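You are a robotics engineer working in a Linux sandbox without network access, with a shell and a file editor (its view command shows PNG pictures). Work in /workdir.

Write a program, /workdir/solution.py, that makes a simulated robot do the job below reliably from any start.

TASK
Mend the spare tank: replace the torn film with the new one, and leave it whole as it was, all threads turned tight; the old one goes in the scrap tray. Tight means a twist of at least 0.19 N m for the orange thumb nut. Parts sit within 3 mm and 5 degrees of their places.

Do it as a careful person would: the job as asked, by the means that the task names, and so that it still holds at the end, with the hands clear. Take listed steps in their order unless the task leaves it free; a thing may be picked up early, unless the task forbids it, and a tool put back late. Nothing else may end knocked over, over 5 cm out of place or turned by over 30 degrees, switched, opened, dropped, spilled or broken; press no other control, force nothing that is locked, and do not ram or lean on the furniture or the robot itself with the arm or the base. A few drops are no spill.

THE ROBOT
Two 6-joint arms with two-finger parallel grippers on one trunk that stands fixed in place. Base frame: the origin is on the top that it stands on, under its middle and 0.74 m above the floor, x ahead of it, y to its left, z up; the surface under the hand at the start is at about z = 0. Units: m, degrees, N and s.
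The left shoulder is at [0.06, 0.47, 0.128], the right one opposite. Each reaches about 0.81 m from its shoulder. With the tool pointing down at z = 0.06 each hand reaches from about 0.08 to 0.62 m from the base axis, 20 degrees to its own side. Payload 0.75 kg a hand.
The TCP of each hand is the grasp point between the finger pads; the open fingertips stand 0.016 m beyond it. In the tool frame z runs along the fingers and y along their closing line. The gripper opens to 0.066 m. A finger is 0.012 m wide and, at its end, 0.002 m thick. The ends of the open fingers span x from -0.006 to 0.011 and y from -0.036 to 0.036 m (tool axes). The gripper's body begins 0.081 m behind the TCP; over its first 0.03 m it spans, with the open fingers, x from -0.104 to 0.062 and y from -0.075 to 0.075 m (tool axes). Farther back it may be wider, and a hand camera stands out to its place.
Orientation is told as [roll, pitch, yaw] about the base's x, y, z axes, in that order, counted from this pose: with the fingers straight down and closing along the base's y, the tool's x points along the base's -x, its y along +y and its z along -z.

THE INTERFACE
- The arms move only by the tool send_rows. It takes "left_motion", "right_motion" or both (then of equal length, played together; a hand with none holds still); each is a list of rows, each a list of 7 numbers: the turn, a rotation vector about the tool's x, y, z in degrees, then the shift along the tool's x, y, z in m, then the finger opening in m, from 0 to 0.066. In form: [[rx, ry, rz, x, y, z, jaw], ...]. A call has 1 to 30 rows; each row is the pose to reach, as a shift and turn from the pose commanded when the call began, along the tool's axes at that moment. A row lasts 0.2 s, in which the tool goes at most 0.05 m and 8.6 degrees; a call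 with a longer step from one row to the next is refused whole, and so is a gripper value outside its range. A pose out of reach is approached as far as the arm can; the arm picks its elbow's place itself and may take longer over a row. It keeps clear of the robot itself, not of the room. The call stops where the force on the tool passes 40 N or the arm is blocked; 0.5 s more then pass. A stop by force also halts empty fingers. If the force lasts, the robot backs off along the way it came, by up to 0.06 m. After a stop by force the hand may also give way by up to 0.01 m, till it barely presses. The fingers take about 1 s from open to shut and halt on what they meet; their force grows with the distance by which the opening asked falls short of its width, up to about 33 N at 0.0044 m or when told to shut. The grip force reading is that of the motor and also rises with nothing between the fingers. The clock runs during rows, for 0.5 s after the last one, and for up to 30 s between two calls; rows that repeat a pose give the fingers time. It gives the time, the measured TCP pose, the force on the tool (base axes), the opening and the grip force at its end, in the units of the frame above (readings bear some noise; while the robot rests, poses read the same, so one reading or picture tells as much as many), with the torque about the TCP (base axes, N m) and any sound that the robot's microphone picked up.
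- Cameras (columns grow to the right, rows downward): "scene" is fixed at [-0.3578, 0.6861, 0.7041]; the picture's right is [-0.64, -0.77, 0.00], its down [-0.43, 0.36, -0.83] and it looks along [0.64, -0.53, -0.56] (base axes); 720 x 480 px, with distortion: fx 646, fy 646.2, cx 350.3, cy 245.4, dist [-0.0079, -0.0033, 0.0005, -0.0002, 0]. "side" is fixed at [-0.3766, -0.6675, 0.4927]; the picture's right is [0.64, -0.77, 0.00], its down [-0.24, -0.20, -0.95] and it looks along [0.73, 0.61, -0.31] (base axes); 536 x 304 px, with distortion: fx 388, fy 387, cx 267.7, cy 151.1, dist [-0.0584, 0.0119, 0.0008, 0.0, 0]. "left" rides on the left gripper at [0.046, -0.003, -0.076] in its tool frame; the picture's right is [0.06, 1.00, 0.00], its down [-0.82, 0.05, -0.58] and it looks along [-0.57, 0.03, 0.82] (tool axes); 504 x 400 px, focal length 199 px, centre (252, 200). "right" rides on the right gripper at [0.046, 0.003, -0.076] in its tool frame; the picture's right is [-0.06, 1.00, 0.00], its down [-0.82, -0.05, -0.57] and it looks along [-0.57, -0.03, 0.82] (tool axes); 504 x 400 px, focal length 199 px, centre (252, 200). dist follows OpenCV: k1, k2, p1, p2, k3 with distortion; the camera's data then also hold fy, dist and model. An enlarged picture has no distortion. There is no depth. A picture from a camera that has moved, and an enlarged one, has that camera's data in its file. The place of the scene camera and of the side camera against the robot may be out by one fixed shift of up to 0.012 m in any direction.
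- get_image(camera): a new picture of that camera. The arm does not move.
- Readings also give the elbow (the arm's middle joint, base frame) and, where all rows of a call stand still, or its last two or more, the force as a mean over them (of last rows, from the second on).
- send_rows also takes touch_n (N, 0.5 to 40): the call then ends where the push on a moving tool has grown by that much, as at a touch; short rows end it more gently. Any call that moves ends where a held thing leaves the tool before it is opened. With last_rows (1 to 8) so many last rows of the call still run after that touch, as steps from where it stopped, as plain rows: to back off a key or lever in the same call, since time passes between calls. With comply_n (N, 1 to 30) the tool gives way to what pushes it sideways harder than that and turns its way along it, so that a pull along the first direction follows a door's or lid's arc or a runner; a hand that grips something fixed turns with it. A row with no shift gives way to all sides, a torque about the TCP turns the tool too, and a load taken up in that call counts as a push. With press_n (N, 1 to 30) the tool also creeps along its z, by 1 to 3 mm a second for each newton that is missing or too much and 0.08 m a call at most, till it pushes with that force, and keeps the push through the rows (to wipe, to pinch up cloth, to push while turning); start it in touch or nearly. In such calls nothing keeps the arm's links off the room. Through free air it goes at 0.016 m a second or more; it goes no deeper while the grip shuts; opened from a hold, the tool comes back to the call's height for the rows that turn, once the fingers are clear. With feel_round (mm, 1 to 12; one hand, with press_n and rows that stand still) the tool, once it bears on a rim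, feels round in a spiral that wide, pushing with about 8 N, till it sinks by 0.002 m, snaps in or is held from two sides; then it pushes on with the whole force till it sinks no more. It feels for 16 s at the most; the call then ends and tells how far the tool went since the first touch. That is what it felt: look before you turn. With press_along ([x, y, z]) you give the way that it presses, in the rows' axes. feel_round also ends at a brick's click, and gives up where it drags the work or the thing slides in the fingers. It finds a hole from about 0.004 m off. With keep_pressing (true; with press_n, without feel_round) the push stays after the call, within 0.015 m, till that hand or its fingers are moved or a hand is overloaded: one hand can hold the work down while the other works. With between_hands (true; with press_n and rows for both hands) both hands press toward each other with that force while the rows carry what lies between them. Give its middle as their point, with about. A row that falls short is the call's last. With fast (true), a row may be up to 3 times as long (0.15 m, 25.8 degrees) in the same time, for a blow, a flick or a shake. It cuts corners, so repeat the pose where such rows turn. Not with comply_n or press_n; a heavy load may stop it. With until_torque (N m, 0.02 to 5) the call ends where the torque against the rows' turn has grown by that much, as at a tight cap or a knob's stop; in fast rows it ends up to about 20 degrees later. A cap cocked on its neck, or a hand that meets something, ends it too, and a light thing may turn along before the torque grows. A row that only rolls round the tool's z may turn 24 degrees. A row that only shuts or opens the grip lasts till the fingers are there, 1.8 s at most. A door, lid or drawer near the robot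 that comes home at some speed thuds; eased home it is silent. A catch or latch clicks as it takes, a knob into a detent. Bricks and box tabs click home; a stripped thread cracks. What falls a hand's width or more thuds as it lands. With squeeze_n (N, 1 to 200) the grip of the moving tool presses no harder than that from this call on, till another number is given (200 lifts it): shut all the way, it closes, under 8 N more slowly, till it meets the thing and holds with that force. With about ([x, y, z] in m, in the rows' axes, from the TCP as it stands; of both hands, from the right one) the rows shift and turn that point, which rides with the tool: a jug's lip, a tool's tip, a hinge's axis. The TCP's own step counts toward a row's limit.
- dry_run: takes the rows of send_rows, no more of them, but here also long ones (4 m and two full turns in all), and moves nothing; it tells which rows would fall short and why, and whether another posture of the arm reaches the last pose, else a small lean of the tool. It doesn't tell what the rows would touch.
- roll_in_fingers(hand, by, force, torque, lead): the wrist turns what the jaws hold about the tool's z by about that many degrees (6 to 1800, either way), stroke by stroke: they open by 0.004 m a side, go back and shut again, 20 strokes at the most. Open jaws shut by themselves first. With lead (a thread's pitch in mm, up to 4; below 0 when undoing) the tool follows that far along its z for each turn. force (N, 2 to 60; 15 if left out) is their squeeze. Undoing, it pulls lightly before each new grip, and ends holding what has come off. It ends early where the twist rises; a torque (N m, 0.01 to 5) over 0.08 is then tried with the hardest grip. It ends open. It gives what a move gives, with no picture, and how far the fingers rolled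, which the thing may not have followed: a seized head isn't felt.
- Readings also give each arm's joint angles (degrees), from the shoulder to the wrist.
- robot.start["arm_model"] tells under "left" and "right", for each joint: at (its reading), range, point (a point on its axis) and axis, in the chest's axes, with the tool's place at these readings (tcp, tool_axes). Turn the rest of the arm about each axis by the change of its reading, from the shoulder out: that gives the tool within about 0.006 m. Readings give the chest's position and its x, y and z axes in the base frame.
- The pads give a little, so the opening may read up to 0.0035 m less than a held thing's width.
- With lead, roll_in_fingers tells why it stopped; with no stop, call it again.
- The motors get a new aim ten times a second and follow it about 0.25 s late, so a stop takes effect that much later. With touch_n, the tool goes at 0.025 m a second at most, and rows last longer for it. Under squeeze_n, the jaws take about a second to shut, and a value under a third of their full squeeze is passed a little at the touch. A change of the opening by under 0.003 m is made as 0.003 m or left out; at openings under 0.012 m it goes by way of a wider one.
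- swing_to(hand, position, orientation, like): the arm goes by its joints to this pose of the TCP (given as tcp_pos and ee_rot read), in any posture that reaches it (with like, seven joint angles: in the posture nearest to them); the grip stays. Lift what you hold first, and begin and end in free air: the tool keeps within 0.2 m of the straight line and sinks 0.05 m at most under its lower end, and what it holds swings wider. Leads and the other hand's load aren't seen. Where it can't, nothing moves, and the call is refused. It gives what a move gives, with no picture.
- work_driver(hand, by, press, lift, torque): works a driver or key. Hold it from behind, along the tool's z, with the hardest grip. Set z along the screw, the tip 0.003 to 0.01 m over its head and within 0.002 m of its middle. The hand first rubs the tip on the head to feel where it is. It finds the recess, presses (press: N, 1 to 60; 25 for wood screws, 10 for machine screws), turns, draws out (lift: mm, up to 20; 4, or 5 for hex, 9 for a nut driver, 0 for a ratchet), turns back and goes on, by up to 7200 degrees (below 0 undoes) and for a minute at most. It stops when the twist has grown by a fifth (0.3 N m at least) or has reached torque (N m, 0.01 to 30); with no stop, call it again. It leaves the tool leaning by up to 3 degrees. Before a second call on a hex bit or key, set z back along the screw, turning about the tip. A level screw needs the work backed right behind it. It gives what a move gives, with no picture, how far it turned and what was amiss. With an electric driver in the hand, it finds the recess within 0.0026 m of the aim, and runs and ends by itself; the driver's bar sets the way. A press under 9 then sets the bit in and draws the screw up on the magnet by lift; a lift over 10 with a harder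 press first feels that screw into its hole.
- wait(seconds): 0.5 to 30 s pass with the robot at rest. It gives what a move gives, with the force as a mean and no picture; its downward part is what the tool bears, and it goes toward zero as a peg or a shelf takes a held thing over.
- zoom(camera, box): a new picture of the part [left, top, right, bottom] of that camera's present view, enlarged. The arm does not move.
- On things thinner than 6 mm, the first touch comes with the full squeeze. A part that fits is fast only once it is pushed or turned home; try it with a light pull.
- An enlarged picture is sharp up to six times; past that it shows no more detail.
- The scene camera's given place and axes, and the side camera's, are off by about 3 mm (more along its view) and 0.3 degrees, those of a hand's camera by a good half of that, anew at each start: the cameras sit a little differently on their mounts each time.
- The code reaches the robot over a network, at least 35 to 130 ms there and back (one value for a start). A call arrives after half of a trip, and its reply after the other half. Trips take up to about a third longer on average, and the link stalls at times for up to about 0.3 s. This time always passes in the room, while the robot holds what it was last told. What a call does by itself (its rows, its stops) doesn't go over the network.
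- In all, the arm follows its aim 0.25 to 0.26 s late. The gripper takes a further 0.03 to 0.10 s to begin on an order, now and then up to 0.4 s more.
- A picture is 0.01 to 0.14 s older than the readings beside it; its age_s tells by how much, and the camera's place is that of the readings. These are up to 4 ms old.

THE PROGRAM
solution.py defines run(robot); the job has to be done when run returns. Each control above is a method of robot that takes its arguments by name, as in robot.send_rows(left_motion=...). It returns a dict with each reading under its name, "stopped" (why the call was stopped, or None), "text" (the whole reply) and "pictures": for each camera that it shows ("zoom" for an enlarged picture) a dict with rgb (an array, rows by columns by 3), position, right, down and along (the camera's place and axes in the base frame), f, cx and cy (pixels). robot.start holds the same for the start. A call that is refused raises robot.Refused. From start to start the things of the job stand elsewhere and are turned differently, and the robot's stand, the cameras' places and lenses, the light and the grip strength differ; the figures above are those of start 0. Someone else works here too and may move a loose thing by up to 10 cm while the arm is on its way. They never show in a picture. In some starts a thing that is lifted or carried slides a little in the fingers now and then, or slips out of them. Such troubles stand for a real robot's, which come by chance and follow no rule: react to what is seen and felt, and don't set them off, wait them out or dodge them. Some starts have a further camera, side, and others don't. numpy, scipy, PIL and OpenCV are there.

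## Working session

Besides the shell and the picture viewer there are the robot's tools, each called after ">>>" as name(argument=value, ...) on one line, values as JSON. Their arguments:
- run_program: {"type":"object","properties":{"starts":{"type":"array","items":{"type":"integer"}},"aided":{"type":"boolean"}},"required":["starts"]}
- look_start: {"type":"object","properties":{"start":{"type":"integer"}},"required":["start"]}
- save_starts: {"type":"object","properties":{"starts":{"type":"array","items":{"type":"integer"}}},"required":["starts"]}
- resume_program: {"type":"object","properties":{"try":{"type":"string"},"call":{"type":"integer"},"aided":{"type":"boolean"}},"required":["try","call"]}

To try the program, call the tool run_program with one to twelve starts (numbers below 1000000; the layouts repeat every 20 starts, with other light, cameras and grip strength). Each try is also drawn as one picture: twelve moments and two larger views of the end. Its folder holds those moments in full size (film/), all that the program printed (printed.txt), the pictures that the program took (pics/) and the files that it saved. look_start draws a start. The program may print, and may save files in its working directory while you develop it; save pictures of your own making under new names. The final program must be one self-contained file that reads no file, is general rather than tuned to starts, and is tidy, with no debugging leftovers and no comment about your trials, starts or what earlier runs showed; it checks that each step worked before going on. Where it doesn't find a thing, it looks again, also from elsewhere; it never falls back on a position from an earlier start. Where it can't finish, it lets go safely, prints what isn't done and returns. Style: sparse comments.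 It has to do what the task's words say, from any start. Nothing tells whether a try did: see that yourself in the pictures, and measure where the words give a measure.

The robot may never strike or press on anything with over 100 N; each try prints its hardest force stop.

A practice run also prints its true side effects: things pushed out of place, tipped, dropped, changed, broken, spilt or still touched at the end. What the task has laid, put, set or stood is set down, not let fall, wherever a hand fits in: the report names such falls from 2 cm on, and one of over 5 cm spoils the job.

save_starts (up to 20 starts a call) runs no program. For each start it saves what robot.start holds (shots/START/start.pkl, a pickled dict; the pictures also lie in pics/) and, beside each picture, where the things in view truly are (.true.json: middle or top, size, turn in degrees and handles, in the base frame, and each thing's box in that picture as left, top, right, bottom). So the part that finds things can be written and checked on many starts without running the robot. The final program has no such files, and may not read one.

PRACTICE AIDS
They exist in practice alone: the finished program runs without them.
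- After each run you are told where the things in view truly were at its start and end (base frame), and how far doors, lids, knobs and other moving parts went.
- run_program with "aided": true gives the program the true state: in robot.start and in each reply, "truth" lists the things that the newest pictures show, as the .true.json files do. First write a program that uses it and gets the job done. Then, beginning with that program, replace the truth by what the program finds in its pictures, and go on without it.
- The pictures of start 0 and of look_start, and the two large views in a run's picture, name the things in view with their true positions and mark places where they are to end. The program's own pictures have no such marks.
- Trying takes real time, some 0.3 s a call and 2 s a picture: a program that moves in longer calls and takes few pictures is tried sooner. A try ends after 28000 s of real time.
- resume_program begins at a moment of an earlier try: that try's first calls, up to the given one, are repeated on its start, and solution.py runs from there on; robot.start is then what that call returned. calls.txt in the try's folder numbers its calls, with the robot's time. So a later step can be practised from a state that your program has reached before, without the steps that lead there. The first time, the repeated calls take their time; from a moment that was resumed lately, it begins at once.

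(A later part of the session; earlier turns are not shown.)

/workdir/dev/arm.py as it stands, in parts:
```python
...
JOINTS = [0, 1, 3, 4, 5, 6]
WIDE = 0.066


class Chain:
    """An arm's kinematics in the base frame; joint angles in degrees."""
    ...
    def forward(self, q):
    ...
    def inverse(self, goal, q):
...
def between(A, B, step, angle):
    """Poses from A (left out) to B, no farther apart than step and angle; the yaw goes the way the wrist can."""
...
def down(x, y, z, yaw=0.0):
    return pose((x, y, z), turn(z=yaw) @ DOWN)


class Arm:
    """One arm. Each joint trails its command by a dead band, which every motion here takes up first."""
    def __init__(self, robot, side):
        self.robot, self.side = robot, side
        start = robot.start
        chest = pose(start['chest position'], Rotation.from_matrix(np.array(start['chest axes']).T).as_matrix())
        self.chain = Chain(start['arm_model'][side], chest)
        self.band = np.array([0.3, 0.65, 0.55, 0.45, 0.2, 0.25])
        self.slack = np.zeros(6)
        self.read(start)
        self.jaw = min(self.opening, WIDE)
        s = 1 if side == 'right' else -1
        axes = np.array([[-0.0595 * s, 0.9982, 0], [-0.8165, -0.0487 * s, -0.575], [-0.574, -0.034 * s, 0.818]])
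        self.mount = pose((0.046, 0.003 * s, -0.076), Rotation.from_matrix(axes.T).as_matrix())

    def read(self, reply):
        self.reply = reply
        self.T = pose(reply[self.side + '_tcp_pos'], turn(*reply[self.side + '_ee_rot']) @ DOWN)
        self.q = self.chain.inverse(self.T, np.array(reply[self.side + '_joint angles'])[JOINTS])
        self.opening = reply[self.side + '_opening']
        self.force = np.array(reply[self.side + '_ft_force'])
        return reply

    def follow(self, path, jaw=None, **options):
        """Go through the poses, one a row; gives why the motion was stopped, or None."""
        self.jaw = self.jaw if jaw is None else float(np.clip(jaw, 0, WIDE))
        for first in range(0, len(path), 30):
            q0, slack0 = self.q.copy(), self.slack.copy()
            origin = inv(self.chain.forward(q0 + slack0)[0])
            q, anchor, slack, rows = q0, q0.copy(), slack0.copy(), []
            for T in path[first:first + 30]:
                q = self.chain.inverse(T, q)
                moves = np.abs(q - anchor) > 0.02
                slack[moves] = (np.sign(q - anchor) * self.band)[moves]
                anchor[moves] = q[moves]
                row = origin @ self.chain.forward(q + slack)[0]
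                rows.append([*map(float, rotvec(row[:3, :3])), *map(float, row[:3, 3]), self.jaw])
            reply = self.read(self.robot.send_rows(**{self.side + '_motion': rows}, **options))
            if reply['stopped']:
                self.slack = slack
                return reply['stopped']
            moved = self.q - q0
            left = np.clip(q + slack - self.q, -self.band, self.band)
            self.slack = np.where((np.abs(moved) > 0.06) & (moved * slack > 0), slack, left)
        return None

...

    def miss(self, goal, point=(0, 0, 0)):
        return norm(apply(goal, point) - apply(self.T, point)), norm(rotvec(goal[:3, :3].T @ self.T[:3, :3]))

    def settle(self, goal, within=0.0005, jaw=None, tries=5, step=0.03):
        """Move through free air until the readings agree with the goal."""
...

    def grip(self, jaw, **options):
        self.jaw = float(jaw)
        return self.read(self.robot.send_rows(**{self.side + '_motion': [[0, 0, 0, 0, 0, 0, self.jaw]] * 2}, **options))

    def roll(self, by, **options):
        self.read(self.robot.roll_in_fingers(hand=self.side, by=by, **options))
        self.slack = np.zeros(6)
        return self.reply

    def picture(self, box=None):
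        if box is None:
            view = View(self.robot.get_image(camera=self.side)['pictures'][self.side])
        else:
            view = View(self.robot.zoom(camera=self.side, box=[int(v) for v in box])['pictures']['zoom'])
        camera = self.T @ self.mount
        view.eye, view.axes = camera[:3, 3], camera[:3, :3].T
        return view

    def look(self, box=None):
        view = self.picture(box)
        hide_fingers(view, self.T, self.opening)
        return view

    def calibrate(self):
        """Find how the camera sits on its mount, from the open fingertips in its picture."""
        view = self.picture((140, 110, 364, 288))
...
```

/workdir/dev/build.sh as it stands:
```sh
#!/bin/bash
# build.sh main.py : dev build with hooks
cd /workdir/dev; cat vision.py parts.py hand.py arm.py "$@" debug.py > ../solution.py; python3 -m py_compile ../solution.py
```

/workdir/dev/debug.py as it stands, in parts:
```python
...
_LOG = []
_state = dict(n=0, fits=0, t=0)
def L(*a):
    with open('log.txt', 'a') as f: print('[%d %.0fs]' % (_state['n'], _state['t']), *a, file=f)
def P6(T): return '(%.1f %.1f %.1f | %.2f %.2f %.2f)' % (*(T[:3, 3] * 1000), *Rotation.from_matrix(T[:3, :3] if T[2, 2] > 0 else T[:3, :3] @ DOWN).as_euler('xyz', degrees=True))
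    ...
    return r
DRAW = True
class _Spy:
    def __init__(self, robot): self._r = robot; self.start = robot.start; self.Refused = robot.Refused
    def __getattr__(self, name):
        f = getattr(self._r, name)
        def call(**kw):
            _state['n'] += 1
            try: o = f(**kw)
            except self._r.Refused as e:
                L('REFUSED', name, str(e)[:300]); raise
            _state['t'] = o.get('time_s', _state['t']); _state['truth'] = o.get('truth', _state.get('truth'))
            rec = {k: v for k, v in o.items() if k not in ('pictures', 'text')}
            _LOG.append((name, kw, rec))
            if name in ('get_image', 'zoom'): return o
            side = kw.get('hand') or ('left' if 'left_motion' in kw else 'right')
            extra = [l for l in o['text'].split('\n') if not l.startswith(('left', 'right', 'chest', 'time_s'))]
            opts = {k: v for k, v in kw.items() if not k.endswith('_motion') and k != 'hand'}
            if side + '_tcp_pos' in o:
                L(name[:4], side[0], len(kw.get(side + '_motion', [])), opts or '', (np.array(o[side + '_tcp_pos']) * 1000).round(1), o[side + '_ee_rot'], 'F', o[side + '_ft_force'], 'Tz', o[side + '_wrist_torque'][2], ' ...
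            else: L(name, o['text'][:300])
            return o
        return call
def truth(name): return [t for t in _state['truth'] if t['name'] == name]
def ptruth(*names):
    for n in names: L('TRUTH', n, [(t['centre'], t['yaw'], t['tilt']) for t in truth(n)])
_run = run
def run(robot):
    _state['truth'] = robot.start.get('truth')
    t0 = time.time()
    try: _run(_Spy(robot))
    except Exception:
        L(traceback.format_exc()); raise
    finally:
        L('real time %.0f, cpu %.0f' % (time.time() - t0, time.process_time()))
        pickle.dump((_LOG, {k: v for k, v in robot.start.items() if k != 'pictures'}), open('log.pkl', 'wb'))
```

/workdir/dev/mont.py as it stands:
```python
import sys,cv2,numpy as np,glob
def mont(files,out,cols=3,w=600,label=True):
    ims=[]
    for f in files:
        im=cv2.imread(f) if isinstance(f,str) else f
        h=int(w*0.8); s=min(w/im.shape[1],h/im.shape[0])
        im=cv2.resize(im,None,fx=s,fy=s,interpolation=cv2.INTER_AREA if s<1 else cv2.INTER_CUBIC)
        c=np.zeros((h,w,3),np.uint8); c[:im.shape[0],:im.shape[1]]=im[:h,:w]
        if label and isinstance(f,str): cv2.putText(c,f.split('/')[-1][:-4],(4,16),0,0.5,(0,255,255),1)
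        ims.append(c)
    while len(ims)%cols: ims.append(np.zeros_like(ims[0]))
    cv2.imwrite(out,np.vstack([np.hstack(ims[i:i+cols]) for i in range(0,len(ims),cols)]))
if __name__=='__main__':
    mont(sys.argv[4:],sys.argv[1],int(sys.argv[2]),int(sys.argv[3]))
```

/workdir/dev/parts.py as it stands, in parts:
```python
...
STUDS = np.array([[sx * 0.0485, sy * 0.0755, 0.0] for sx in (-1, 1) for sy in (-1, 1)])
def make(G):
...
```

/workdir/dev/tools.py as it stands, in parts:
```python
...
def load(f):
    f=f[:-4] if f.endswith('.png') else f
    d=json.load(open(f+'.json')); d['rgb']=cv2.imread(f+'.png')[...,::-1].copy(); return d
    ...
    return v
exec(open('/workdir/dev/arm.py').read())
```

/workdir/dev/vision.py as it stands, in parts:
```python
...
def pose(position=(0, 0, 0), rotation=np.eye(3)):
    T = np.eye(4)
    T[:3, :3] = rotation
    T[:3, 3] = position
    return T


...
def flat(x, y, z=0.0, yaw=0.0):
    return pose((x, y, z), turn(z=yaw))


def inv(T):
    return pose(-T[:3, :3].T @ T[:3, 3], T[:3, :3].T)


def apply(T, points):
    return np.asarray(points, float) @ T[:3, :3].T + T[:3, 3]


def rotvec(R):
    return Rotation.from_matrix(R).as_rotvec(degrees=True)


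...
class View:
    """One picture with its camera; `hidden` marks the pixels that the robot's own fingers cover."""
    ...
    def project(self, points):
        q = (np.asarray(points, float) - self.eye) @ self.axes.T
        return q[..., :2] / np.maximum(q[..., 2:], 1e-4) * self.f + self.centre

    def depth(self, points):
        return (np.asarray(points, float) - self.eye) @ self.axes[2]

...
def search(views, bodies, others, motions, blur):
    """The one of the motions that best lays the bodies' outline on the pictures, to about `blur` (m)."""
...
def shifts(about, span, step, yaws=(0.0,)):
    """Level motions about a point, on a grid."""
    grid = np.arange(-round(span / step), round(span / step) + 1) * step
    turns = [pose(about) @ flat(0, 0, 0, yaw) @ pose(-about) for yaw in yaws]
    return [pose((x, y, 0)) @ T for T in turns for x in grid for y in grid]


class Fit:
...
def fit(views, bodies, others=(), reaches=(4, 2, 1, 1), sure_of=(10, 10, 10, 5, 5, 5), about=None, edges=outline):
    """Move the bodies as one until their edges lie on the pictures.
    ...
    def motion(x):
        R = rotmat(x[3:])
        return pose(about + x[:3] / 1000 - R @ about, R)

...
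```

>>> run_program(starts=[0,1])

```text
start 0: the program ran to its end; ended at 139 s after 76 calls; force stops 0; side effects: none; picture: runs/005_start0/film.png
truly, at the start (base frame, m): new film middle [0.47, -0.322, 0.01], turned 95.0 degrees; red gasket middle [0.24, 0.06, 0.021], turned -90.0 degrees; black tank rim middle [0.24, 0.06, 0.025], turned -90.0 degrees; orange thumb nut middle [0.191, 0.136, 0.042], turned -90.0 degrees; orange thumb nut middle [0.192, -0.015, 0.042], turned -90.0 degrees; orange thumb nut middle [0.288, 0.136, 0.042], turned -90.0 degrees; orange thumb nut middle [0.289, -0.015, 0.042], turned -90.0 degrees; torn film middle [0.24, 0.06, 0.018], turned -90.0 degrees; scrap top [0.365, 0.43, 0.004], turned -90.0 degrees; leaflet middle [0.449, 0.053, 0.133], turned -87.0 degrees; steel bottom plate middle [0.24, 0.06, 0.024], turned -90.0 degrees; wooden rest middle [0.35, -0.28, 0.004], turned -90.0 degrees; scrap tray middle [0.365, 0.43, 0.015], turned -90.0 degrees
truly, at the end (base frame, m): new film middle [0.47, -0.322, 0.01], turned 95.0 degrees; red gasket middle [0.24, 0.06, 0.021], turned -90.0 degrees; black tank rim middle [0.24, 0.06, 0.025], turned -90.0 degrees; orange thumb nut middle [0.191, 0.136, 0.042], turned -90.0 degrees; orange thumb nut middle [0.192, -0.015, 0.042], turned -90.0 degrees; orange thumb nut middle [0.288, 0.136, 0.042], turned -90.0 degrees; orange thumb nut middle [0.289, -0.015, 0.042], turned -90.0 degrees; torn film middle [0.24, 0.06, 0.018], turned -90.0 degrees; scrap top [0.365, 0.43, 0.004], turned -90.0 degrees; steel bottom plate middle [0.24, 0.06, 0.024], turned -90.0 degrees; leaflet middle [0.449, 0.053, 0.133], turned -87.0 degrees; wooden rest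 middle [0.35, -0.28, 0.004], turned -90.0 degrees; scrap tray middle [0.365, 0.43, 0.015], turned -90.0 degrees

start 1: the program ran to its end; ended at 137 s after 76 calls; force stops 0; side effects: none; picture: runs/005_start1/film.png
truly, at the start (base frame, m): new film middle [0.369, -0.35, 0.016], turned -167.0 degrees; red gasket middle [0.24, 0.01, 0.021], turned -90.0 degrees; black tank rim middle [0.24, 0.01, 0.025], turned -90.0 degrees; orange thumb nut middle [0.191, 0.086, 0.042], turned -90.0 degrees; orange thumb nut middle [0.192, -0.065, 0.042], turned -90.0 degrees; orange thumb nut middle [0.288, 0.086, 0.042], turned -90.0 degrees; orange thumb nut middle [0.289, -0.065, 0.042], turned -90.0 degrees; torn film middle [0.24, 0.01, 0.018], turned -90.0 degrees; scrap top [0.365, 0.38, 0.004], turned -90.0 degrees; leaflet middle [0.496, -0.011, 0.133], turned -94.0 degrees; steel bottom plate middle [0.24, 0.01, 0.024], turned -90.0 degrees; wooden rest middle [0.35, -0.33, 0.004], turned -90.0 degrees; scrap tray middle [0.365, 0.38, 0.015], turned -90.0 degrees
truly, at the end (base frame, m): new film middle [0.369, -0.35, 0.016], turned -167.0 degrees; red gasket middle [0.24, 0.01, 0.021], turned -90.0 degrees; black tank rim middle [0.24, 0.01, 0.025], turned -90.0 degrees; orange thumb nut middle [0.191, 0.086, 0.042], turned -90.0 degrees; orange thumb nut middle [0.192, -0.065, 0.042], turned -90.0 degrees; orange thumb nut middle [0.288, 0.086, 0.042], turned -90.0 degrees; orange thumb nut middle [0.289, -0.065, 0.042], turned -90.0 degrees; torn film middle [0.24, 0.01, 0.018], turned -90.0 degrees; scrap top [0.365, 0.38, 0.004], turned -90.0 degrees; steel bottom plate middle [0.24, 0.01, 0.024], turned -90.0 degrees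; leaflet middle [0.496, -0.011, 0.133], turned -94.0 degrees; scrap tray middle [0.365, 0.38, 0.015], turned -90.0 degrees; wooden rest middle [0.35, -0.33, 0.004], turned -90.0 degrees
```

```bash
cd /workdir; tail -qn1 runs/00[56]*/log.txt; cat > dev/t8.py <<'E'
from tools import *
np.set_printoptions(precision=2,formatter={'float':lambda x:'%6.2f'%x})
for d in sys.argv[1:]:
    out=pickle.load(open(d+'/out.pkl','rb')); print(d)
    for tag in ['ramp2','ramp5','ramp10','dither1','dither2']:
        lag=np.array([c-q1 for t,c,q0,q1 in out if t==tag]); dq=np.array([q1-q0 for t,c,q0,q1 in out if t==tag])
        if tag[0]=='r':
            for s in(1,-1):
                m=np.where(dq*s>0,lag,np.nan); print(tag.ljust(8),s,np.nanmean(m,0),np.nanstd(m,0))
        else: print(tag.ljust(8),lag.mean(0),lag.std(0))
    if d==sys.argv[1]:
      for t,c,q0,q1 in out:
        if t=='step': print(q1-q0,c-q1)
E
python3 dev/t8.py runs/00[56]*
```

```text
[76 139s] real time 77, cpu 1
[76 137s] real time 79, cpu 1
runs/005_start0
ramp2    1 [  0.17   0.40   0.46   0.67   0.05  -0.07] [  0.16   0.09   0.11   0.11   0.12   0.20]
ramp2    -1 [ -0.48  -0.84  -0.43   0.38  -0.08  -0.62] [  0.07   0.53   0.20   0.12   0.11   0.26]
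ramp5    1 [  0.16   0.55   0.29   0.60   0.01  -0.06] [  0.07   0.15   0.13   0.15   0.09   0.06]
ramp5    -1 [ -0.48  -0.94  -0.57   0.32  -0.02  -0.59] [  0.06   0.10   0.14   0.04   0.11   0.15]
ramp10   1 [  0.19   0.47   0.29   0.58   0.04   0.07] [  0.04   0.09   0.18   0.05   0.17   0.08]
ramp10   -1 [ -0.51  -0.86  -0.61   0.36  -0.05  -0.58] [  0.05   0.07   0.09   0.07   0.23   0.12]
dither1  [ -0.12  -0.12  -0.21   0.46   0.03  -0.24] [  0.13   0.31   0.14   0.10   0.17   0.06]
dither2  [ -0.13  -0.20  -0.17   0.48  -0.11  -0.25] [  0.08   0.07   0.08   0.09   0.11   0.06]
[  0.00   0.00   0.02  -0.03  -0.24   0.01] [ -0.18   0.07  -0.09   0.54   0.09  -0.23]
[ -0.02  -0.00   0.02   0.10   0.01  -0.05] [ -0.08   0.23   0.03   0.52   0.16  -0.10]
[ -0.02  -0.02   0.02   0.23  -0.03   0.02] [  0.02   0.41   0.14   0.37   0.27  -0.05]
[  0.03   0.35   0.07  -0.11   0.51   0.06] [  0.07   0.23   0.22   0.56  -0.15  -0.03]
[  0.01   0.04  -0.01   0.13  -0.10   0.08] [  0.14   0.34   0.36   0.51   0.02  -0.02]
[  0.02  -0.02   0.47   0.06  -0.32   0.01] [  0.20   0.52   0.03   0.52   0.42   0.05]
[  0.07   0.24   0.07  -0.00   0.32   0.18] [  0.20   0.44   0.10   0.61   0.18  -0.05]
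[  0.11   0.23   0.01   0.36   0.30   0.11] [  0.18   0.37   0.24   0.32  -0.04  -0.07]
[  0.16   0.11   0.01  -0.16   0.04   0.30] [  0.10   0.42   0.37   0.56   0.01  -0.29]
[  0.01   0.28   0.13   0.08   0.35   0.18] [  0.17   0.30   0.38   0.56  -0.27  -0.39]
[  0.08   0.00   0.47   0.00  -0.48   0.08] [  0.17   0.46   0.04   0.64   0.29  -0.39]
[  0.01   0.18   0.04   0.29   0.19  -0.18] [  0.24   0.44   0.15   0.43   0.18  -0.13]
[  0.22   0.28   0.10  -0.01   0.35   0.31] [  0.10   0.32   0.19   0.52  -0.10  -0.36]
[  0.02   0.05  -0.01   0.00  -0.03   0.02] [  0.16   0.43   0.34   0.60   0.02  -0.30]
[  0.02   0.09   0.02   0.00   0.21   0.01] [  0.06   0.19   0.18   0.51  -0.27  -0.39]
[ -0.00   0.01  -0.02  -0.07  -0.11  -0.08] [ -0.02   0.02   0.06   0.51  -0.24  -0.39]
[ -0.00   0.01  -0.05  -0.03  -0.18   0.01] [ -0.09  -0.15  -0.03   0.46  -0.13  -0.48]
[  0.01   0.03  -0.07   0.00   0.04   0.01] [ -0.18  -0.34  -0.10   0.38  -0.25  -0.57]
[  0.00  -0.04  -0.10  -0.17  -0.01  -0.04] [ -0.26  -0.46  -0.14   0.47  -0.32  -0.61]
[ -0.00  -0.04  -0.00   0.03  -0.37  -0.00] [ -0.34  -0.59  -0.28   0.36  -0.02  -0.68]
[ -0.02  -0.03  -0.01  -0.00   0.04  -0.02] [ -0.40  -0.72  -0.40   0.28  -0.15  -0.75]
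[ -0.05  -0.01  -0.21  -0.04  -0.09  -0.64] [ -0.43  -0.86  -0.33   0.24  -0.13  -0.19]
[ -0.16  -0.25  -0.12  -0.16  -0.43  -0.00] [ -0.36  -0.78  -0.35   0.32   0.21  -0.27]
[ -0.03  -0.07  -0.11  -0.00   0.18  -0.03] [ -0.41  -0.87  -0.38   0.24  -0.05  -0.32]
[ -0.06  -0.28  -0.20  -0.16  -0.32  -0.11] [ -0.43  -0.75  -0.32   0.32   0.19  -0.29]
[ -0.20  -0.01  -0.17   0.06   0.30  -0.22] [ -0.31  -0.90  -0.30   0.18  -0.19  -0.15]
[  0.00  -0.35  -0.03  -0.15  -0.42  -0.05] [ -0.39  -0.72  -0.41   0.26   0.15  -0.18]
[ -0.06   0.07  -0.31   0.03   0.46  -0.07] [ -0.41  -0.95  -0.24   0.15  -0.39  -0.19]
runs/005_start1
ramp2    1 [  0.25   0.39   0.37   0.58   0.04   0.02] [  0.11   0.15   0.22   0.12   0.10   0.27]
ramp2    -1 [ -0.34  -0.94  -0.47   0.28  -0.10  -0.46] [  0.08   0.07   0.10   0.12   0.23   0.20]
ramp5    1 [  0.19   0.40   0.38   0.60  -0.11   0.04] [  0.04   0.08   0.08   0.15   0.12   0.13]
ramp5    -1 [ -0.36  -1.00  -0.33   0.36  -0.18  -0.35] [  0.07   0.09   0.14   0.09   0.08   0.11]
ramp10   1 [  0.12   0.32   0.41   0.62  -0.18  -0.00] [  0.13   0.07   0.15   0.21   0.13   0.06]
ramp10   -1 [ -0.41  -1.00  -0.32   0.47  -0.13  -0.54] [  0.12   0.08   0.08   0.11   0.14   0.15]
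dither1  [ -0.09  -0.27  -0.11   0.46   0.00  -0.28] [  0.08   0.28   0.14   0.09   0.11   0.05]
dither2  [ -0.15  -0.18  -0.09   0.52  -0.06  -0.22] [  0.05   0.05   0.06   0.12   0.16   0.10]
```

```bash
cd /workdir; python3 - <<'E'
s=open('dev/arm.py').read()
a=s.index("        self.band = np.array"); b=s.index("        self.jaw = min")
s=s[:a]+'''        self.read(start)
        self.anchor(np.zeros(6))
'''+s[b:]
s=s.replace("WIDE = 0.066\n","WIDE = 0.066\nDEAD_BAND = np.array([0.3, 0.66, 0.36, 0.1, 0.03, 0.24])\nSCATTER = np.array([0.08, 0.09, 0.12, 0.11, 0.16, 0.11])\n")
a=s.index("    def follow("); b=s.index("    def miss(")
s=s[:a]+'''    def anchor(self, slack):
        """Take up from the readings after a call that left the commanded pose unknown."""
        self.aim = self.q + slack
        self.sag, self.doubt = np.zeros(6), np.full(6, 0.2)

    def send(self, rows, **options):
        rows = [[float(v) for v in row] for row in rows]
        self.jaw = rows[-1][6]
        return self.read(self.robot.send_rows(**{self.side + '_motion': rows}, **options))['stopped']

    def follow(self, path, jaw=None, **options):
        """Go through the poses, one a row; gives why the motion was stopped, or None."""
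        jaw = self.jaw if jaw is None else np.clip(jaw, 0, WIDE)
        for first in range(0, len(path), 30):
            origin = inv(self.chain.forward(self.aim)[0])
            q, last, aim, way, rows = self.q, self.q.copy(), self.aim.copy(), np.zeros(6), []
            travel = self.q.copy()
            for T in path[first:first + 30]:
                q = self.chain.inverse(T, q)
                moves = np.abs(q - last) > 0.03
                way[moves], last[moves] = np.sign(q - last)[moves], q[moves]
                aim = np.where(way != 0, q + way * DEAD_BAND + self.sag, aim)
                row = origin @ self.chain.forward(aim)[0]
                rows.append([*rotvec(row[:3, :3]), *row[:3, 3], jaw])
            stopped = self.send(rows, **options)
            if stopped:
                self.anchor(way * DEAD_BAND)
                return stopped
            self.aim = aim
            self.doubt += 0.002 + 0.0005 * np.abs(q - travel).max()
            gain = (way != 0) * self.doubt / (self.doubt + SCATTER ** 2)
            self.sag += gain * np.clip(q - self.q, -1.5, 1.5)
            self.doubt *= 1 - gain
        return None

    def move(self, goal, jaw=None, step=0.03, **options):
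        path = between(self.T, goal, step, 5.5)
        if len(path) < 3:
            path = between(self.T, goal, max(self.miss(goal)[0], 1e-6) / 2.9, 5.5)
        return self.follow(path, jaw, **options)

'''+s[b:]
a=s.index("    def grip("); b=s.index("    def picture(")
s=s[:a]+'''    def grip(self, jaw, **options):
        return self.send([[0, 0, 0, 0, 0, 0, jaw]] * 2, **options)

    def spin(self, steps, **options):
        """Wrist turns about the tool's z, each with its opening: [(degrees, opening), ...]."""
        rows, at, jaw = [], 0.0, self.jaw
        for by, opening in steps:
            if opening != jaw:
                rows.append([0, 0, at, 0, 0, 0, opening])
            n = int(np.ceil(abs(by) / 23.5))
            rows += [[0, 0, at + by * (k + 1) / n, 0, 0, 0, opening] for k in range(n)]
            at, jaw = at + by, opening
        before = self.q[5]
        sense = np.sign(self.chain.forward(self.q)[1][3:, 5] @ self.T[:3, 2])
        stopped = self.send(rows, **options)
        self.aim[5] += self.q[5] - before if stopped else sense * at
        return stopped

    def roll(self, by, **options):
        self.read(self.robot.roll_in_fingers(hand=self.side, by=by, **options))
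        self.anchor(np.zeros(6))
        self.jaw = self.opening
        return self.reply

'''+s[b:]
open('dev/arm.py','w').write(s)
E
cat > dev/common.py <<'E'

S=make(G)
def whole(T,nuts=range(4)):
    return [(S['plate'],T),(S['stops'],T),(S['old'],T@flat(0,0,.008)),(S['gasket'],T@flat(0,0,.012)),(S['rim'],T@flat(0,0,.015))]+[(S['nut'],T@flat(*STUDS[i,:2],.035)) for i in nuts]
def track(a,T,nuts=range(4),box=None):
    v=[a.look(box)]
    T=search(v,whole(T,nuts),[],shifts(T[:3,3],.012,.0015),.0015)@T
    return fit(v,whole(T,nuts),reaches=(4,2,1,1)).motion@T,v
def scenezoom(robot,P,r,cam='scene'):
    v=View(robot.start['pictures'][cam]); c=v.project(P); h=r*v.f/v.depth(P)
    return robot.zoom(camera=cam,box=[int(c[0]-1.5*h),int(c[1]-h),int(c[0]+1.5*h),int(c[1]+h)])
E
cat > dev/exp3.py <<'E'

def run(robot):
    c=truth('steel bottom plate')[0]['centre']; T=flat(c[0],c[1])
    Lf,a=Arm(robot,'left'),Arm(robot,'right')
    Lf.move(down(.2,.4,.25))
    a.move(down(.2,-.15,.2)); a.calibrate()
    a.settle(down(*apply(T,STUDS[0])[:2],.1,0),.001); T,v=track(a,T)
    N=T@flat(*STUDS[0,:2],.035)
    a.settle(N@down(0,0,.04,-90),.001,jaw=.04); T,v=track(a,T); N=T@flat(*STUDS[0,:2],.035)
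    a.settle(N@down(0,0,.019,-90),.0007,step=.005)
    scenezoom(robot,a.T[:3,3]+[0,0,.07],.13)
    def state():
        nonlocal N
        v=[a.look((190,120,315,220))]
        N=fit(v,[(S['nut'],N)],whole(T,[1,2,3]),sure_of=(2,2,3,.1,.1,.1)).motion@N
        L('nut in tank',P6(inv(T)@N),'tool in nut',P6(inv(N)@a.T),truth('orange thumb nut'))
    for k in range(12):
        a.spin([(-240,0.0),(240,.034)])
        N=N@flat(0,0,.00067)
        g=N@down(0,0,.019,-90)
        if k%3==2: state()
        if a.miss(g)[0]>.001: a.move(g)
    for k in range(7):
        o=a.roll(-360,lead=-1.0,force=20); state()
        if a.opening<.03: break
    a.move(a.T@flat(0,0,-.04),step=.005)
    a.look(); a.look((190,120,315,220))
    scenezoom(robot,N[:3,3],.03)
E
sed -i "s/,truth('orange thumb nut'))/,[(t['centre'],t['yaw'],t['tilt']) for t in truth('orange thumb nut') if norm(np.array(t['centre'])-N[:3,3])<.03])/" dev/exp3.py
dev/build.sh common.py exp3.py
```

```text
(no output)
```

>>> run_program(starts=[0], aided=true)

```text
start 0: the program ran to its end; ended at 247 s after 53 calls; force stops 0; side effects: none; picture: runs/006_start0/film.png
truly, at the start (base frame, m): new film middle [0.47, -0.322, 0.01], turned 95.0 degrees; red gasket middle [0.24, 0.06, 0.021], turned -90.0 degrees; black tank rim middle [0.24, 0.06, 0.025], turned -90.0 degrees; orange thumb nut middle [0.191, 0.136, 0.042], turned -90.0 degrees; orange thumb nut middle [0.192, -0.015, 0.042], turned -90.0 degrees; orange thumb nut middle [0.288, 0.136, 0.042], turned -90.0 degrees; orange thumb nut middle [0.289, -0.015, 0.042], turned -90.0 degrees; torn film middle [0.24, 0.06, 0.018], turned -90.0 degrees; scrap top [0.365, 0.43, 0.004], turned -90.0 degrees; leaflet middle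 [0.449, 0.053, 0.133], turned -87.0 degrees; steel bottom plate middle [0.24, 0.06, 0.024], turned -90.0 degrees; wooden rest middle [0.35, -0.28, 0.004], turned -90.0 degrees; scrap tray middle [0.365, 0.43, 0.015], turned -90.0 degrees
truly, at the end (base frame, m): new film middle [0.47, -0.322, 0.01], turned 95.0 degrees; red gasket middle [0.239, 0.06, 0.021], turned -90.0 degrees; black tank rim middle [0.239, 0.06, 0.025], turned -90.0 degrees; orange thumb nut middle [0.191, 0.135, 0.042], turned -90.0 degrees; orange thumb nut middle [0.191, -0.016, 0.048], turned 143.0 degrees; orange thumb nut middle [0.288, 0.135, 0.042], turned -90.0 degrees; orange thumb nut middle [0.288, -0.016, 0.042], turned -90.0 degrees; torn film middle [0.239, 0.06, 0.018], turned -90.0 degrees; scrap top [0.365, 0.43, 0.004], turned -90.0 degrees; steel bottom plate middle [0.239, 0.06, 0.024], turned -90.0 degrees; leaflet middle [0.449, 0.053, 0.133], turned -87.0 degrees; scrap tray middle [0.365, 0.43, 0.015], turned -90.0 degrees; wooden rest middle [0.35, -0.28, 0.004], turned -90.0 degrees
```

```bash
cd /workdir; grep -v " fit " runs/006*/log.txt | cut -c1-260; ls runs/006*/pics | tail -8
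```

```text
[1 2s] send l 9  [199.1 400.  249. ] [-0.6, -0.8, 0.2] F [0.4, -1.4, 1.1] Tz 0.05 op 66.1 0.1  
[2 4s] send r 5  [ 199.  -150.6  201.5] [-0.2, -0.4, 0.3] F [1.8, 1.9, 1.3] Tz 0.03 op 66.1 0.0  
[4 6s] send r 6  [192.8 -17.2  96.2] [-0.4, 0.0, -0.3] F [-0.4, -2.5, 0.5] Tz 0.04 op 66.1 0.0  
[5 7s] send r 3  [192.3 -13.8 100.2] [0.0, -0.1, -0.1] F [0.2, -1.3, -0.7] Tz -0.01 op 66.1 0.0  
[6 9s] send r 3  [191.6 -13.7 100. ] [0.1, 0.1, 0.0] F [0.9, 3.1, -0.4] Tz -0.01 op 66.1 0.1  
[7 10s] send r 3  [191.9 -15.7  97.5] [-0.1, -0.1, 0.0] F [1.4, 3.1, -0.3] Tz 0.01 op 66.1 0.0  
[8 11s] send r 3  [190.9 -15.   98.9] [0.1, 0.1, 0.1] F [1.2, 0.4, -2.3] Tz -0.01 op 66.1 0.1  
[10 16s] send r 17  [194.3 -18.2  73.8] [-0.1, -0.9, -91.7] F [-0.9, -0.4, 0.9] Tz -0.01 op 40.0 0.0  
[12 18s] send r 5  [194.7 -18.3  55.7] [-0.2, -0.4, -91.5] F [0.4, 0.9, 0.6] Tz -0.01 op 40.0 0.0  
[13 19s] send r 3  [194.1 -19.3  52.7] [0.0, -0.6, -91.5] F [0.7, 0.0, 0.8] Tz 0.0 op 40.0 0.0  
[14 20s] send r 3  [193.9 -19.2  52.2] [-0.1, -0.8, -91.5] F [-1.3, -3.3, 0.0] Tz -0.02 op 40.0 0.1  
[15 21s] send r 3  [193.  -18.9  53.1] [0.0, -0.7, -91.3] F [0.3, 0.7, -1.4] Tz -0.02 op 40.0 0.1  
[16 23s] send r 3  [193.  -17.9  54. ] [0.0, -0.5, -91.2] F [0.4, 1.2, -0.6] Tz 0.0 op 40.0 0.2  
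[18 29s] send r 24  [194.5 -17.8  56. ] [-0.1, -0.4, -90.7] F [0.3, -0.2, -2.1] Tz 0.0 op 33.9 0.1  
[19 30s] send r 3  [194.2 -18.1  55.3] [0.0, -0.4, -91.1] F [0.3, 0.5, 1.7] Tz 0.06 op 33.9 0.1  
[20 36s] send r 24  [192.1 -18.7  52.2] [-0.2, -0.7, -90.7] F [0.0, 0.1, 0.9] Tz 0.03 op 34.2 0.1  
[21 37s] send r 3  [192.7 -19.   53.5] [-0.2, -0.8, -91.5] F [-1.0, -0.8, -1.4] Tz 0.0 op 34.2 0.1  
[22 43s] send r 24  [195.  -18.4  56.4] [0.0, -0.5, -91.2] F [0.2, 0.5, -1.2] Tz 0.02 op 34.4 0.1  
[23 43s] nut in tank (-48.4 -76.6 35.7 | -0.00 0.00 0.00) tool in nut (1.2 1.2 21.1 | 0.09 0.11 -89.77) [([0.192, -0.016, 0.044], -126.0, 0)]
[24 44s] send r 3  [194.7 -18.   56. ] [-0.1, -0.4, -91.6] F [-0.4, -0.3, 1.6] Tz 0.05 op 34.4 0.2  
[25 50s] send r 24  [192.6 -20.4  52.8] [-0.3, -1.1, -90.9] F [0.2, -0.9, 0.4] Tz 0.05 op 33.6 0.1  
[26 52s] send r 3  [193.7 -19.8  54.8] [0.0, -0.8, -91.7] F [0.9, 2.5, 0.3] Tz 0.03 op 33.6 0.1  
[27 57s] send r 24  [194.9 -20.2  55.1] [0.1, -0.5, -91.1] F [0.3, 2.5, -0.1] Tz 0.04 op 34.2 0.1  
[28 59s] send r 3  [193.  -20.5  55.5] [-0.3, -0.6, -91.6] F [-0.5, -2.6, -0.8] Tz 0.05 op 34.2 0.1  
[29 65s] send r 24  [193.  -18.3  56. ] [-0.1, -0.6, -90.7] F [-0.5, -1.4, 0.1] Tz 0.03 op 33.9 0.0  
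[30 65s] nut in tank (-48.6 -76.5 37.5 | -0.00 0.00 0.00) tool in nut (-0.6 1.2 18.9 | -0.01 0.01 -89.27) [([0.192, -0.016, 0.046], -160.0, 0)]
[31 66s] send r 3  [192.8 -19.7  55.5] [-0.2, -0.8, -91.4] F [-0.3, 3.6, -0.8] Tz -0.02 op 33.9 0.0  
[32 72s] send r 24  [193.8 -20.2  56.5] [-0.3, -0.6, -91.1] F [-0.2, 2.6, -0.3] Tz 0.01 op 34.4 0.0  
[33 78s] send r 24  [193.8 -20.6  57.2] [-0.3, -0.6, -90.8] F [0.8, 0.1, -0.1] Tz 0.05 op 33.9 0.0  
[34 79s] send r 3  [194.1 -20.4  57.3] [-0.2, -0.5, -91.2] F [-0.4, -2.5, 0.1] Tz 0.02 op 33.9 0.0  
[35 85s] send r 24  [193.6 -17.6  57.8] [0.2, -0.6, -90.7] F [-0.6, -0.7, 0.6] Tz 0.01 op 34.2 0.0  
[36 85s] nut in tank (-48.5 -76.9 39.2 | -0.00 0.00 0.00) tool in nut (-0.1 2.3 19.0 | 0.29 0.01 -89.27) [([0.192, -0.016, 0.048], 148.0, 0)]
[37 86s] send r 3  [193.7 -18.9  58. ] [-0.1, -0.6, -91.4] F [0.8, 3.6, -0.1] Tz 0.01 op 34.2 0.0  
[38 92s] send r 24  [194.2 -19.4  58.9] [-0.1, -0.4, -91.1] F [0.9, 2.7, -0.1] Tz 0.01 op 33.9 0.1  
[39 98s] send r 24  [194.2 -20.1  59.7] [-0.2, -0.5, -90.8] F [0.2, 1.5, -0.8] Tz 0.03 op 34.2 0.1  
[40 104s] send r 24  [193.9 -19.4  60.1] [0.0, -0.3, -90.9] F [1.2, 1.8, -0.6] Tz 0.01 op 33.9 0.0  
[41 104s] nut in tank (-48.6 -77.0 39.6 | 0.00 0.00 0.00) tool in nut (0.3 0.5 20.8 | 0.09 0.31 -89.47) [([0.192, -0.016, 0.048], 104.0, 0)]
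[42 129s] roll r 0 {'by': -360, 'lead': -1.0, 'force': 20} [192.8 -21.   61.6] [0.2, 0.6, 87.5] F [-0.4, 0.6, -0.6] Tz -0.02 op 39.2 0.0  fingers rolled: -360.0 | strokes: 3
[43 129s] nut in tank (-48.3 -75.5 40.0 | -0.00 0.00 -0.00) tool in nut (-1.0 -2.6 21.9 | 0.12 -0.01 88.93) [([0.192, -0.016, 0.048], 104.0, 0)]
[44 168s] roll r 0 {'by': -360, 'lead': -1.0, 'force': 20} [193.2 -21.7  66.3] [0.0, 1.1, 86.1] F [-0.8, 0.5, -0.4] Tz -0.01 op 39.2 0.0  fingers rolled: -360.0 | strokes: 4
[45 168s] nut in tank (-48.6 -75.5 39.7 | 0.00 0.01 -0.00) tool in nut (-0.3 -3.3 26.9 | -0.06 0.49 87.53) [([0.192, -0.016, 0.048], 103.0, 0)]
[46 225s] roll r 0 {'by': -360, 'lead': -1.0, 'force': 20} [192.8 -22.2  68.7] [0.2, 2.1, 85.0] F [0.4, -0.2, -0.8] Tz 0.0 op 40.3 0.1  fingers rolled: -360.0 | strokes: 6
[47 225s] nut in tank (-49.0 -74.7 39.6 | 0.00 0.01 0.00) tool in nut (-0.4 -4.7 29.4 | 0.15 1.48 86.43) [([0.191, -0.015, 0.048], 66.0, 0)]
[48 244s] roll r 0 {'by': -360, 'lead': -1.0, 'force': 20} [196.5 -15.   77.7] [1.1, 0.2, 172.7] F [-0.1, 1.1, 0.8] Tz 0.02 op 0.0 25.8 the grip shut on nothing fingers rolled: -77.0 | strokes: 2 | stopped: the grip shut on nothing
[49 244s] nut in tank (-50.3 -76.0 40.5 | 0.00 0.01 0.00) tool in nut (4.4 3.8 37.6 | 0.48 0.23 174.13) [([0.191, -0.016, 0.048], 143.0, 0)]
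[50 247s] send r 8  [195.1 -17.  111.1] [1.9, -0.1, 172.7] F [-0.1, 0.1, -1.8] Tz -0.02 op 0.0 25.6  
[53 247s] real time 295, cpu 2
069_zoom.json
069_zoom.png
071_right.json
071_right.png
072_zoom.json
072_zoom.png
073_zoom.json
073_zoom.png
```

```bash
cd /workdir/runs/006_start0/pics; ls | grep png | tr '\n' ' '; python3 /workdir/dev/mont.py /tmp/a.png 2 720 $(ls *zoom.png | sed -n 2p) $(ls *zoom.png | sed -n 5p) 072_zoom.png 073_zoom.png
```

```text
000_left.png 000_right.png 000_scene.png 000_side.png 003_zoom.png 010_right.png 013_right.png 020_zoom.png 030_zoom.png 040_zoom.png 049_zoom.png 057_zoom.png 060_zoom.png 063_zoom.png 066_zoom.png 069_zoom.png 071_right.png 072_zoom.png 073_zoom.png 
```

View /tmp/a.png

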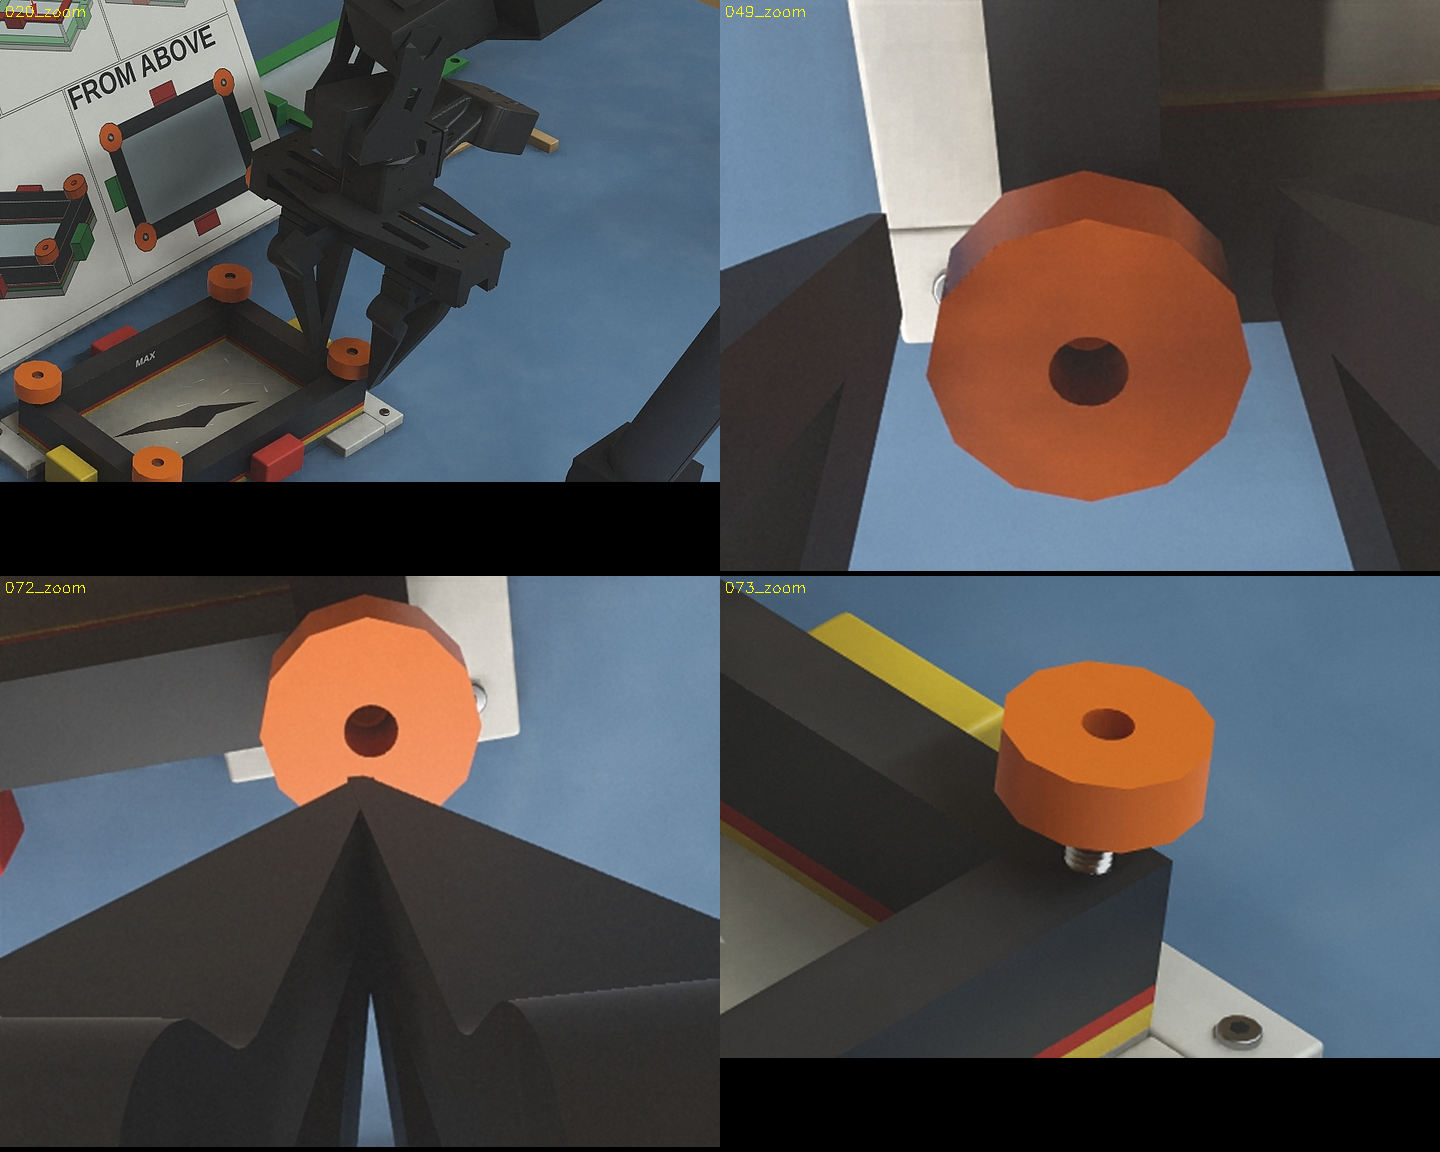

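```bash
cd /workdir; df -h . | tail -1; python3 - <<'E'
s=open('dev/debug.py').read()
a=s.index("class _Spy:"); b=s.index("            _state['t'] = o.get")
s=s[:a]+'''def _enc(o):
    out = {k: v for k, v in o.items() if k != 'pictures'}
    out['pictures'] = {c: dict(p, rgb=cv2.imencode('.png', p['rgb'])[1]) for c, p in o.get('pictures', {}).items()}
    return out
def _dec(o):
    return dict(o, pictures={c: dict(p, rgb=cv2.imdecode(p['rgb'], 1)) for c, p in o['pictures'].items()})
class _Spy:
    def __init__(self, robot):
        self._r = robot; self.start = robot.start; self.Refused = robot.Refused; self._old = []
        if RESUME:
            old, start = pickle.load(open('/workdir/runs/%s/log.pkl' % RESUME[0], 'rb'))
            self._old = old[:RESUME[1]]; self.start = _dec(start)
    def __getattr__(self, name):
        def call(**kw):
            global DRAW
            _state['n'] += 1
            DRAW = _state['n'] >= len(self._old) or DRAW_ALL
            if _state['n'] <= len(self._old):
                oname, okw, o = self._old[_state['n'] - 1]
                assert oname == name and ('left_motion' in kw) == ('left_motion' in okw), ('replay diverged', _state['n'], name, oname)
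                o = _dec(o); kw = okw
            else:
                try: o = getattr(self._r, name)(**kw)
                except self._r.Refused as e:
                    L('REFUSED', name, str(e)[:300], kw); raise
'''+s[b:]
s=s.replace("""            rec = {k: v for k, v in o.items() if k not in ('pictures', 'text')}
            _LOG.append((name, kw, rec))""","""            _LOG.append((name, kw, _enc(o)))""")
a=s.index("    _state['truth'] = robot.start")
s=s[:a]+'''    spy = _Spy(robot)
    _state['truth'] = spy.start.get('truth')
    t0 = time.time()
    try: _run(spy)
    except Exception:
        L(traceback.format_exc()); raise
    finally:
        L('real time %.0f, cpu %.0f' % (time.time() - t0, time.process_time()))
        pickle.dump((_LOG, _enc(spy.start)), open('log.pkl', 'wb'))
DRAW_ALL = False
'''
s=s.replace("DRAW = True\n","DRAW = False\n")
open('dev/debug.py','w').write(s)
E
cat > dev/build.sh <<'E'
#!/bin/bash
# [RESUME="'dir',n"] build.sh main.py : dev build with hooks
cd /workdir/dev; cat vision.py parts.py hand.py arm.py "$@" debug.py > ../solution.py; echo "RESUME = ($RESUME)" >> ../solution.py; python3 -m py_compile ../solution.py
E
cat > dev/exp4.py <<'E'

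def run(robot):
    c=truth('steel bottom plate')[0]['centre']; T=flat(c[0],c[1])
    Lf,R=Arm(robot,'left'),Arm(robot,'right')
    home={'left':down(.2,.3,.2),'right':down(.2,-.22,.2)}
    for a in (Lf,R): a.move(home[a.side]); a.calibrate()
    on=[0,1,2,3]
    spots={0:(.1,-.12),2:(.17,-.12),1:(.17,.22),3:(.24,.22)}
    for i in (0,2,1,3):
        a=R if i in(0,2) else Lf
        y0=-90 if a is R else -150
        yl=45 if a is R else -45
        a.settle(down(*apply(T,STUDS[i])[:2],.1,yl),.002); T,v=track(a,T,on)
        N=T@flat(*STUDS[i,:2],.035)
        a.settle(N@down(0,0,.045,y0),.002,jaw=.04); T,v=track(a,T,on); N=T@flat(*STUDS[i,:2],.035)
        a.settle(N@down(0,0,.019,y0),.001,step=.005)
        for k in range(11):
            a.spin([(-240,0.0),(240,.034)])
            g=N@down(0,0,.019+min(.006,.00064*(k+1)),y0)
            if a.miss(g)[0]>.0015: a.move(g)
        on.remove(i)
        a.grip(0.0)
        a.move(g@flat(0,0,-.025),step=.003)
        v=[a.look((190,120,315,220))]
        H=fit(v,[(S['nut'],a.T@inv(down(0,0,.019)))],sure_of=(2,2,3,1,1,.1)).motion@a.T@inv(down(0,0,.019))
        L('tool in nut',P6(inv(H)@a.T)); ptruth('orange thumb nut')
        if i==0: scenezoom(robot,N[:3,3]+[0,0,.015],.03)
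        a.move(down(*spots[i],.08,0)); a.move(down(*spots[i],.028,0))
        a.move(down(*spots[i],.008,0),step=.002,touch_n=4)
        a.grip(.04); a.move(down(*spots[i],.1,0),jaw=.066); ptruth('orange thumb nut')
        if i in (2,3): a.move(home[a.side])
    a=Lf
    def obs():
        R.look(); R.look((170,140,330,270))
    R.settle(down(c[0],c[1]-.2,.08,90),.002); obs()
    for name,tn,off,z,yaw,spot,zs in (('rim','black tank rim',(-.0485,0),.039,-90,(-.06,.2,0),.024),('gasket','red gasket',(-.0655,0),.034,-90,(.03,.24,0),.022),('old','torn film',(0,.0925),.03,0,(.365,.43,0),.026)):
        def body(T): return whole(T,[])[:{'rim':5,'gasket':4,'old':3}[name]]
        a.settle(T@down(*off,.1,yaw),.002,jaw=.035)
        v=[a.look()]; T=search(v,body(T),[],shifts(T[:3,3],.012,.0015),.0015)@T; T=fit(v,body(T)).motion@T
        a.settle(T@down(*off,z,yaw),.001,step=.01)
        a.grip(0.0); a.look()
        P0=a.T.copy()
        a.move(pose((0,0,.055))@P0,step=.003); a.look(); obs(); ptruth(tn,'steel bottom plate')
        scenezoom(robot,T[:3,3]+[0,0,.03],.08)
        g=flat(spot[0],spot[1])@down(*off,.09,yaw)
        a.move(g); obs(); a.move(pose((0,0,zs+.012-.09))@g); ptruth(tn)
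        a.move(pose((0,0,zs-.015-.09))@g,step=.002,touch_n=4); a.grip(.035); a.move(g); a.look(); ptruth(tn)
    a.move(home['left'])
    scenezoom(robot,T[:3,3]+[0,0,.02],.07); scenezoom(robot,apply(T,STUDS[1])+[0,0,.025],.03)
    R.look((200,150,300,230))
E
dev/build.sh common.py exp4.py
```

```text
/dev/vda        252G  1.5G   80G   2% /
```

>>> run_program(starts=[0], aided=true)

```text
start 0: the program ran to its end; ended at 521 s after 227 calls; force stops 2, the hardest at 46 N; side effects: none; picture: runs/007_start0/film.png
truly, at the start (base frame, m): new film middle [0.47, -0.322, 0.01], turned 95.0 degrees; red gasket middle [0.24, 0.06, 0.021], turned -90.0 degrees; black tank rim middle [0.24, 0.06, 0.025], turned -90.0 degrees; orange thumb nut middle [0.191, 0.136, 0.042], turned -90.0 degrees; orange thumb nut middle [0.192, -0.015, 0.042], turned -90.0 degrees; orange thumb nut middle [0.288, 0.136, 0.042], turned -90.0 degrees; orange thumb nut middle [0.289, -0.015, 0.042], turned -90.0 degrees; torn film middle [0.24, 0.06, 0.018], turned -90.0 degrees; scrap top [0.365, 0.43, 0.004], turned -90.0 degrees; leaflet middle [0.449, 0.053, 0.133], turned -87.0 degrees; steel bottom plate middle [0.24, 0.06, 0.024], turned -90.0 degrees; wooden rest middle [0.35, -0.28, 0.004], turned -90.0 degrees; scrap tray middle [0.365, 0.43, 0.015], turned -90.0 degrees
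truly, at the end (base frame, m): new film middle [0.47, -0.322, 0.01], turned 95.0 degrees; red gasket middle [0.241, 0.061, 0.021], turned -90.0 degrees; black tank rim middle [0.241, 0.061, 0.025], turned -90.0 degrees; orange thumb nut middle [0.168, 0.221, 0.008], turned 28.0 degrees; orange thumb nut middle [0.097, -0.116, 0.008], turned -34.0 degrees; orange thumb nut middle [0.237, 0.219, 0.008], turned 27.0 degrees; orange thumb nut middle [0.167, -0.117, 0.008], turned -97.0 degrees; torn film middle [0.241, 0.061, 0.018], turned -90.0 degrees; scrap top [0.366, 0.445, 0.004], turned -90.0 degrees; wooden rest middle [0.35, -0.28, 0.004], turned -90.0 degrees; steel bottom plate middle [0.241, 0.06, 0.024], turned -90.0 degrees; leaflet middle [0.449, 0.053, 0.133], turned -87.0 degrees; scrap tray middle [0.366, 0.445, 0.015], turned -90.0 degrees
```

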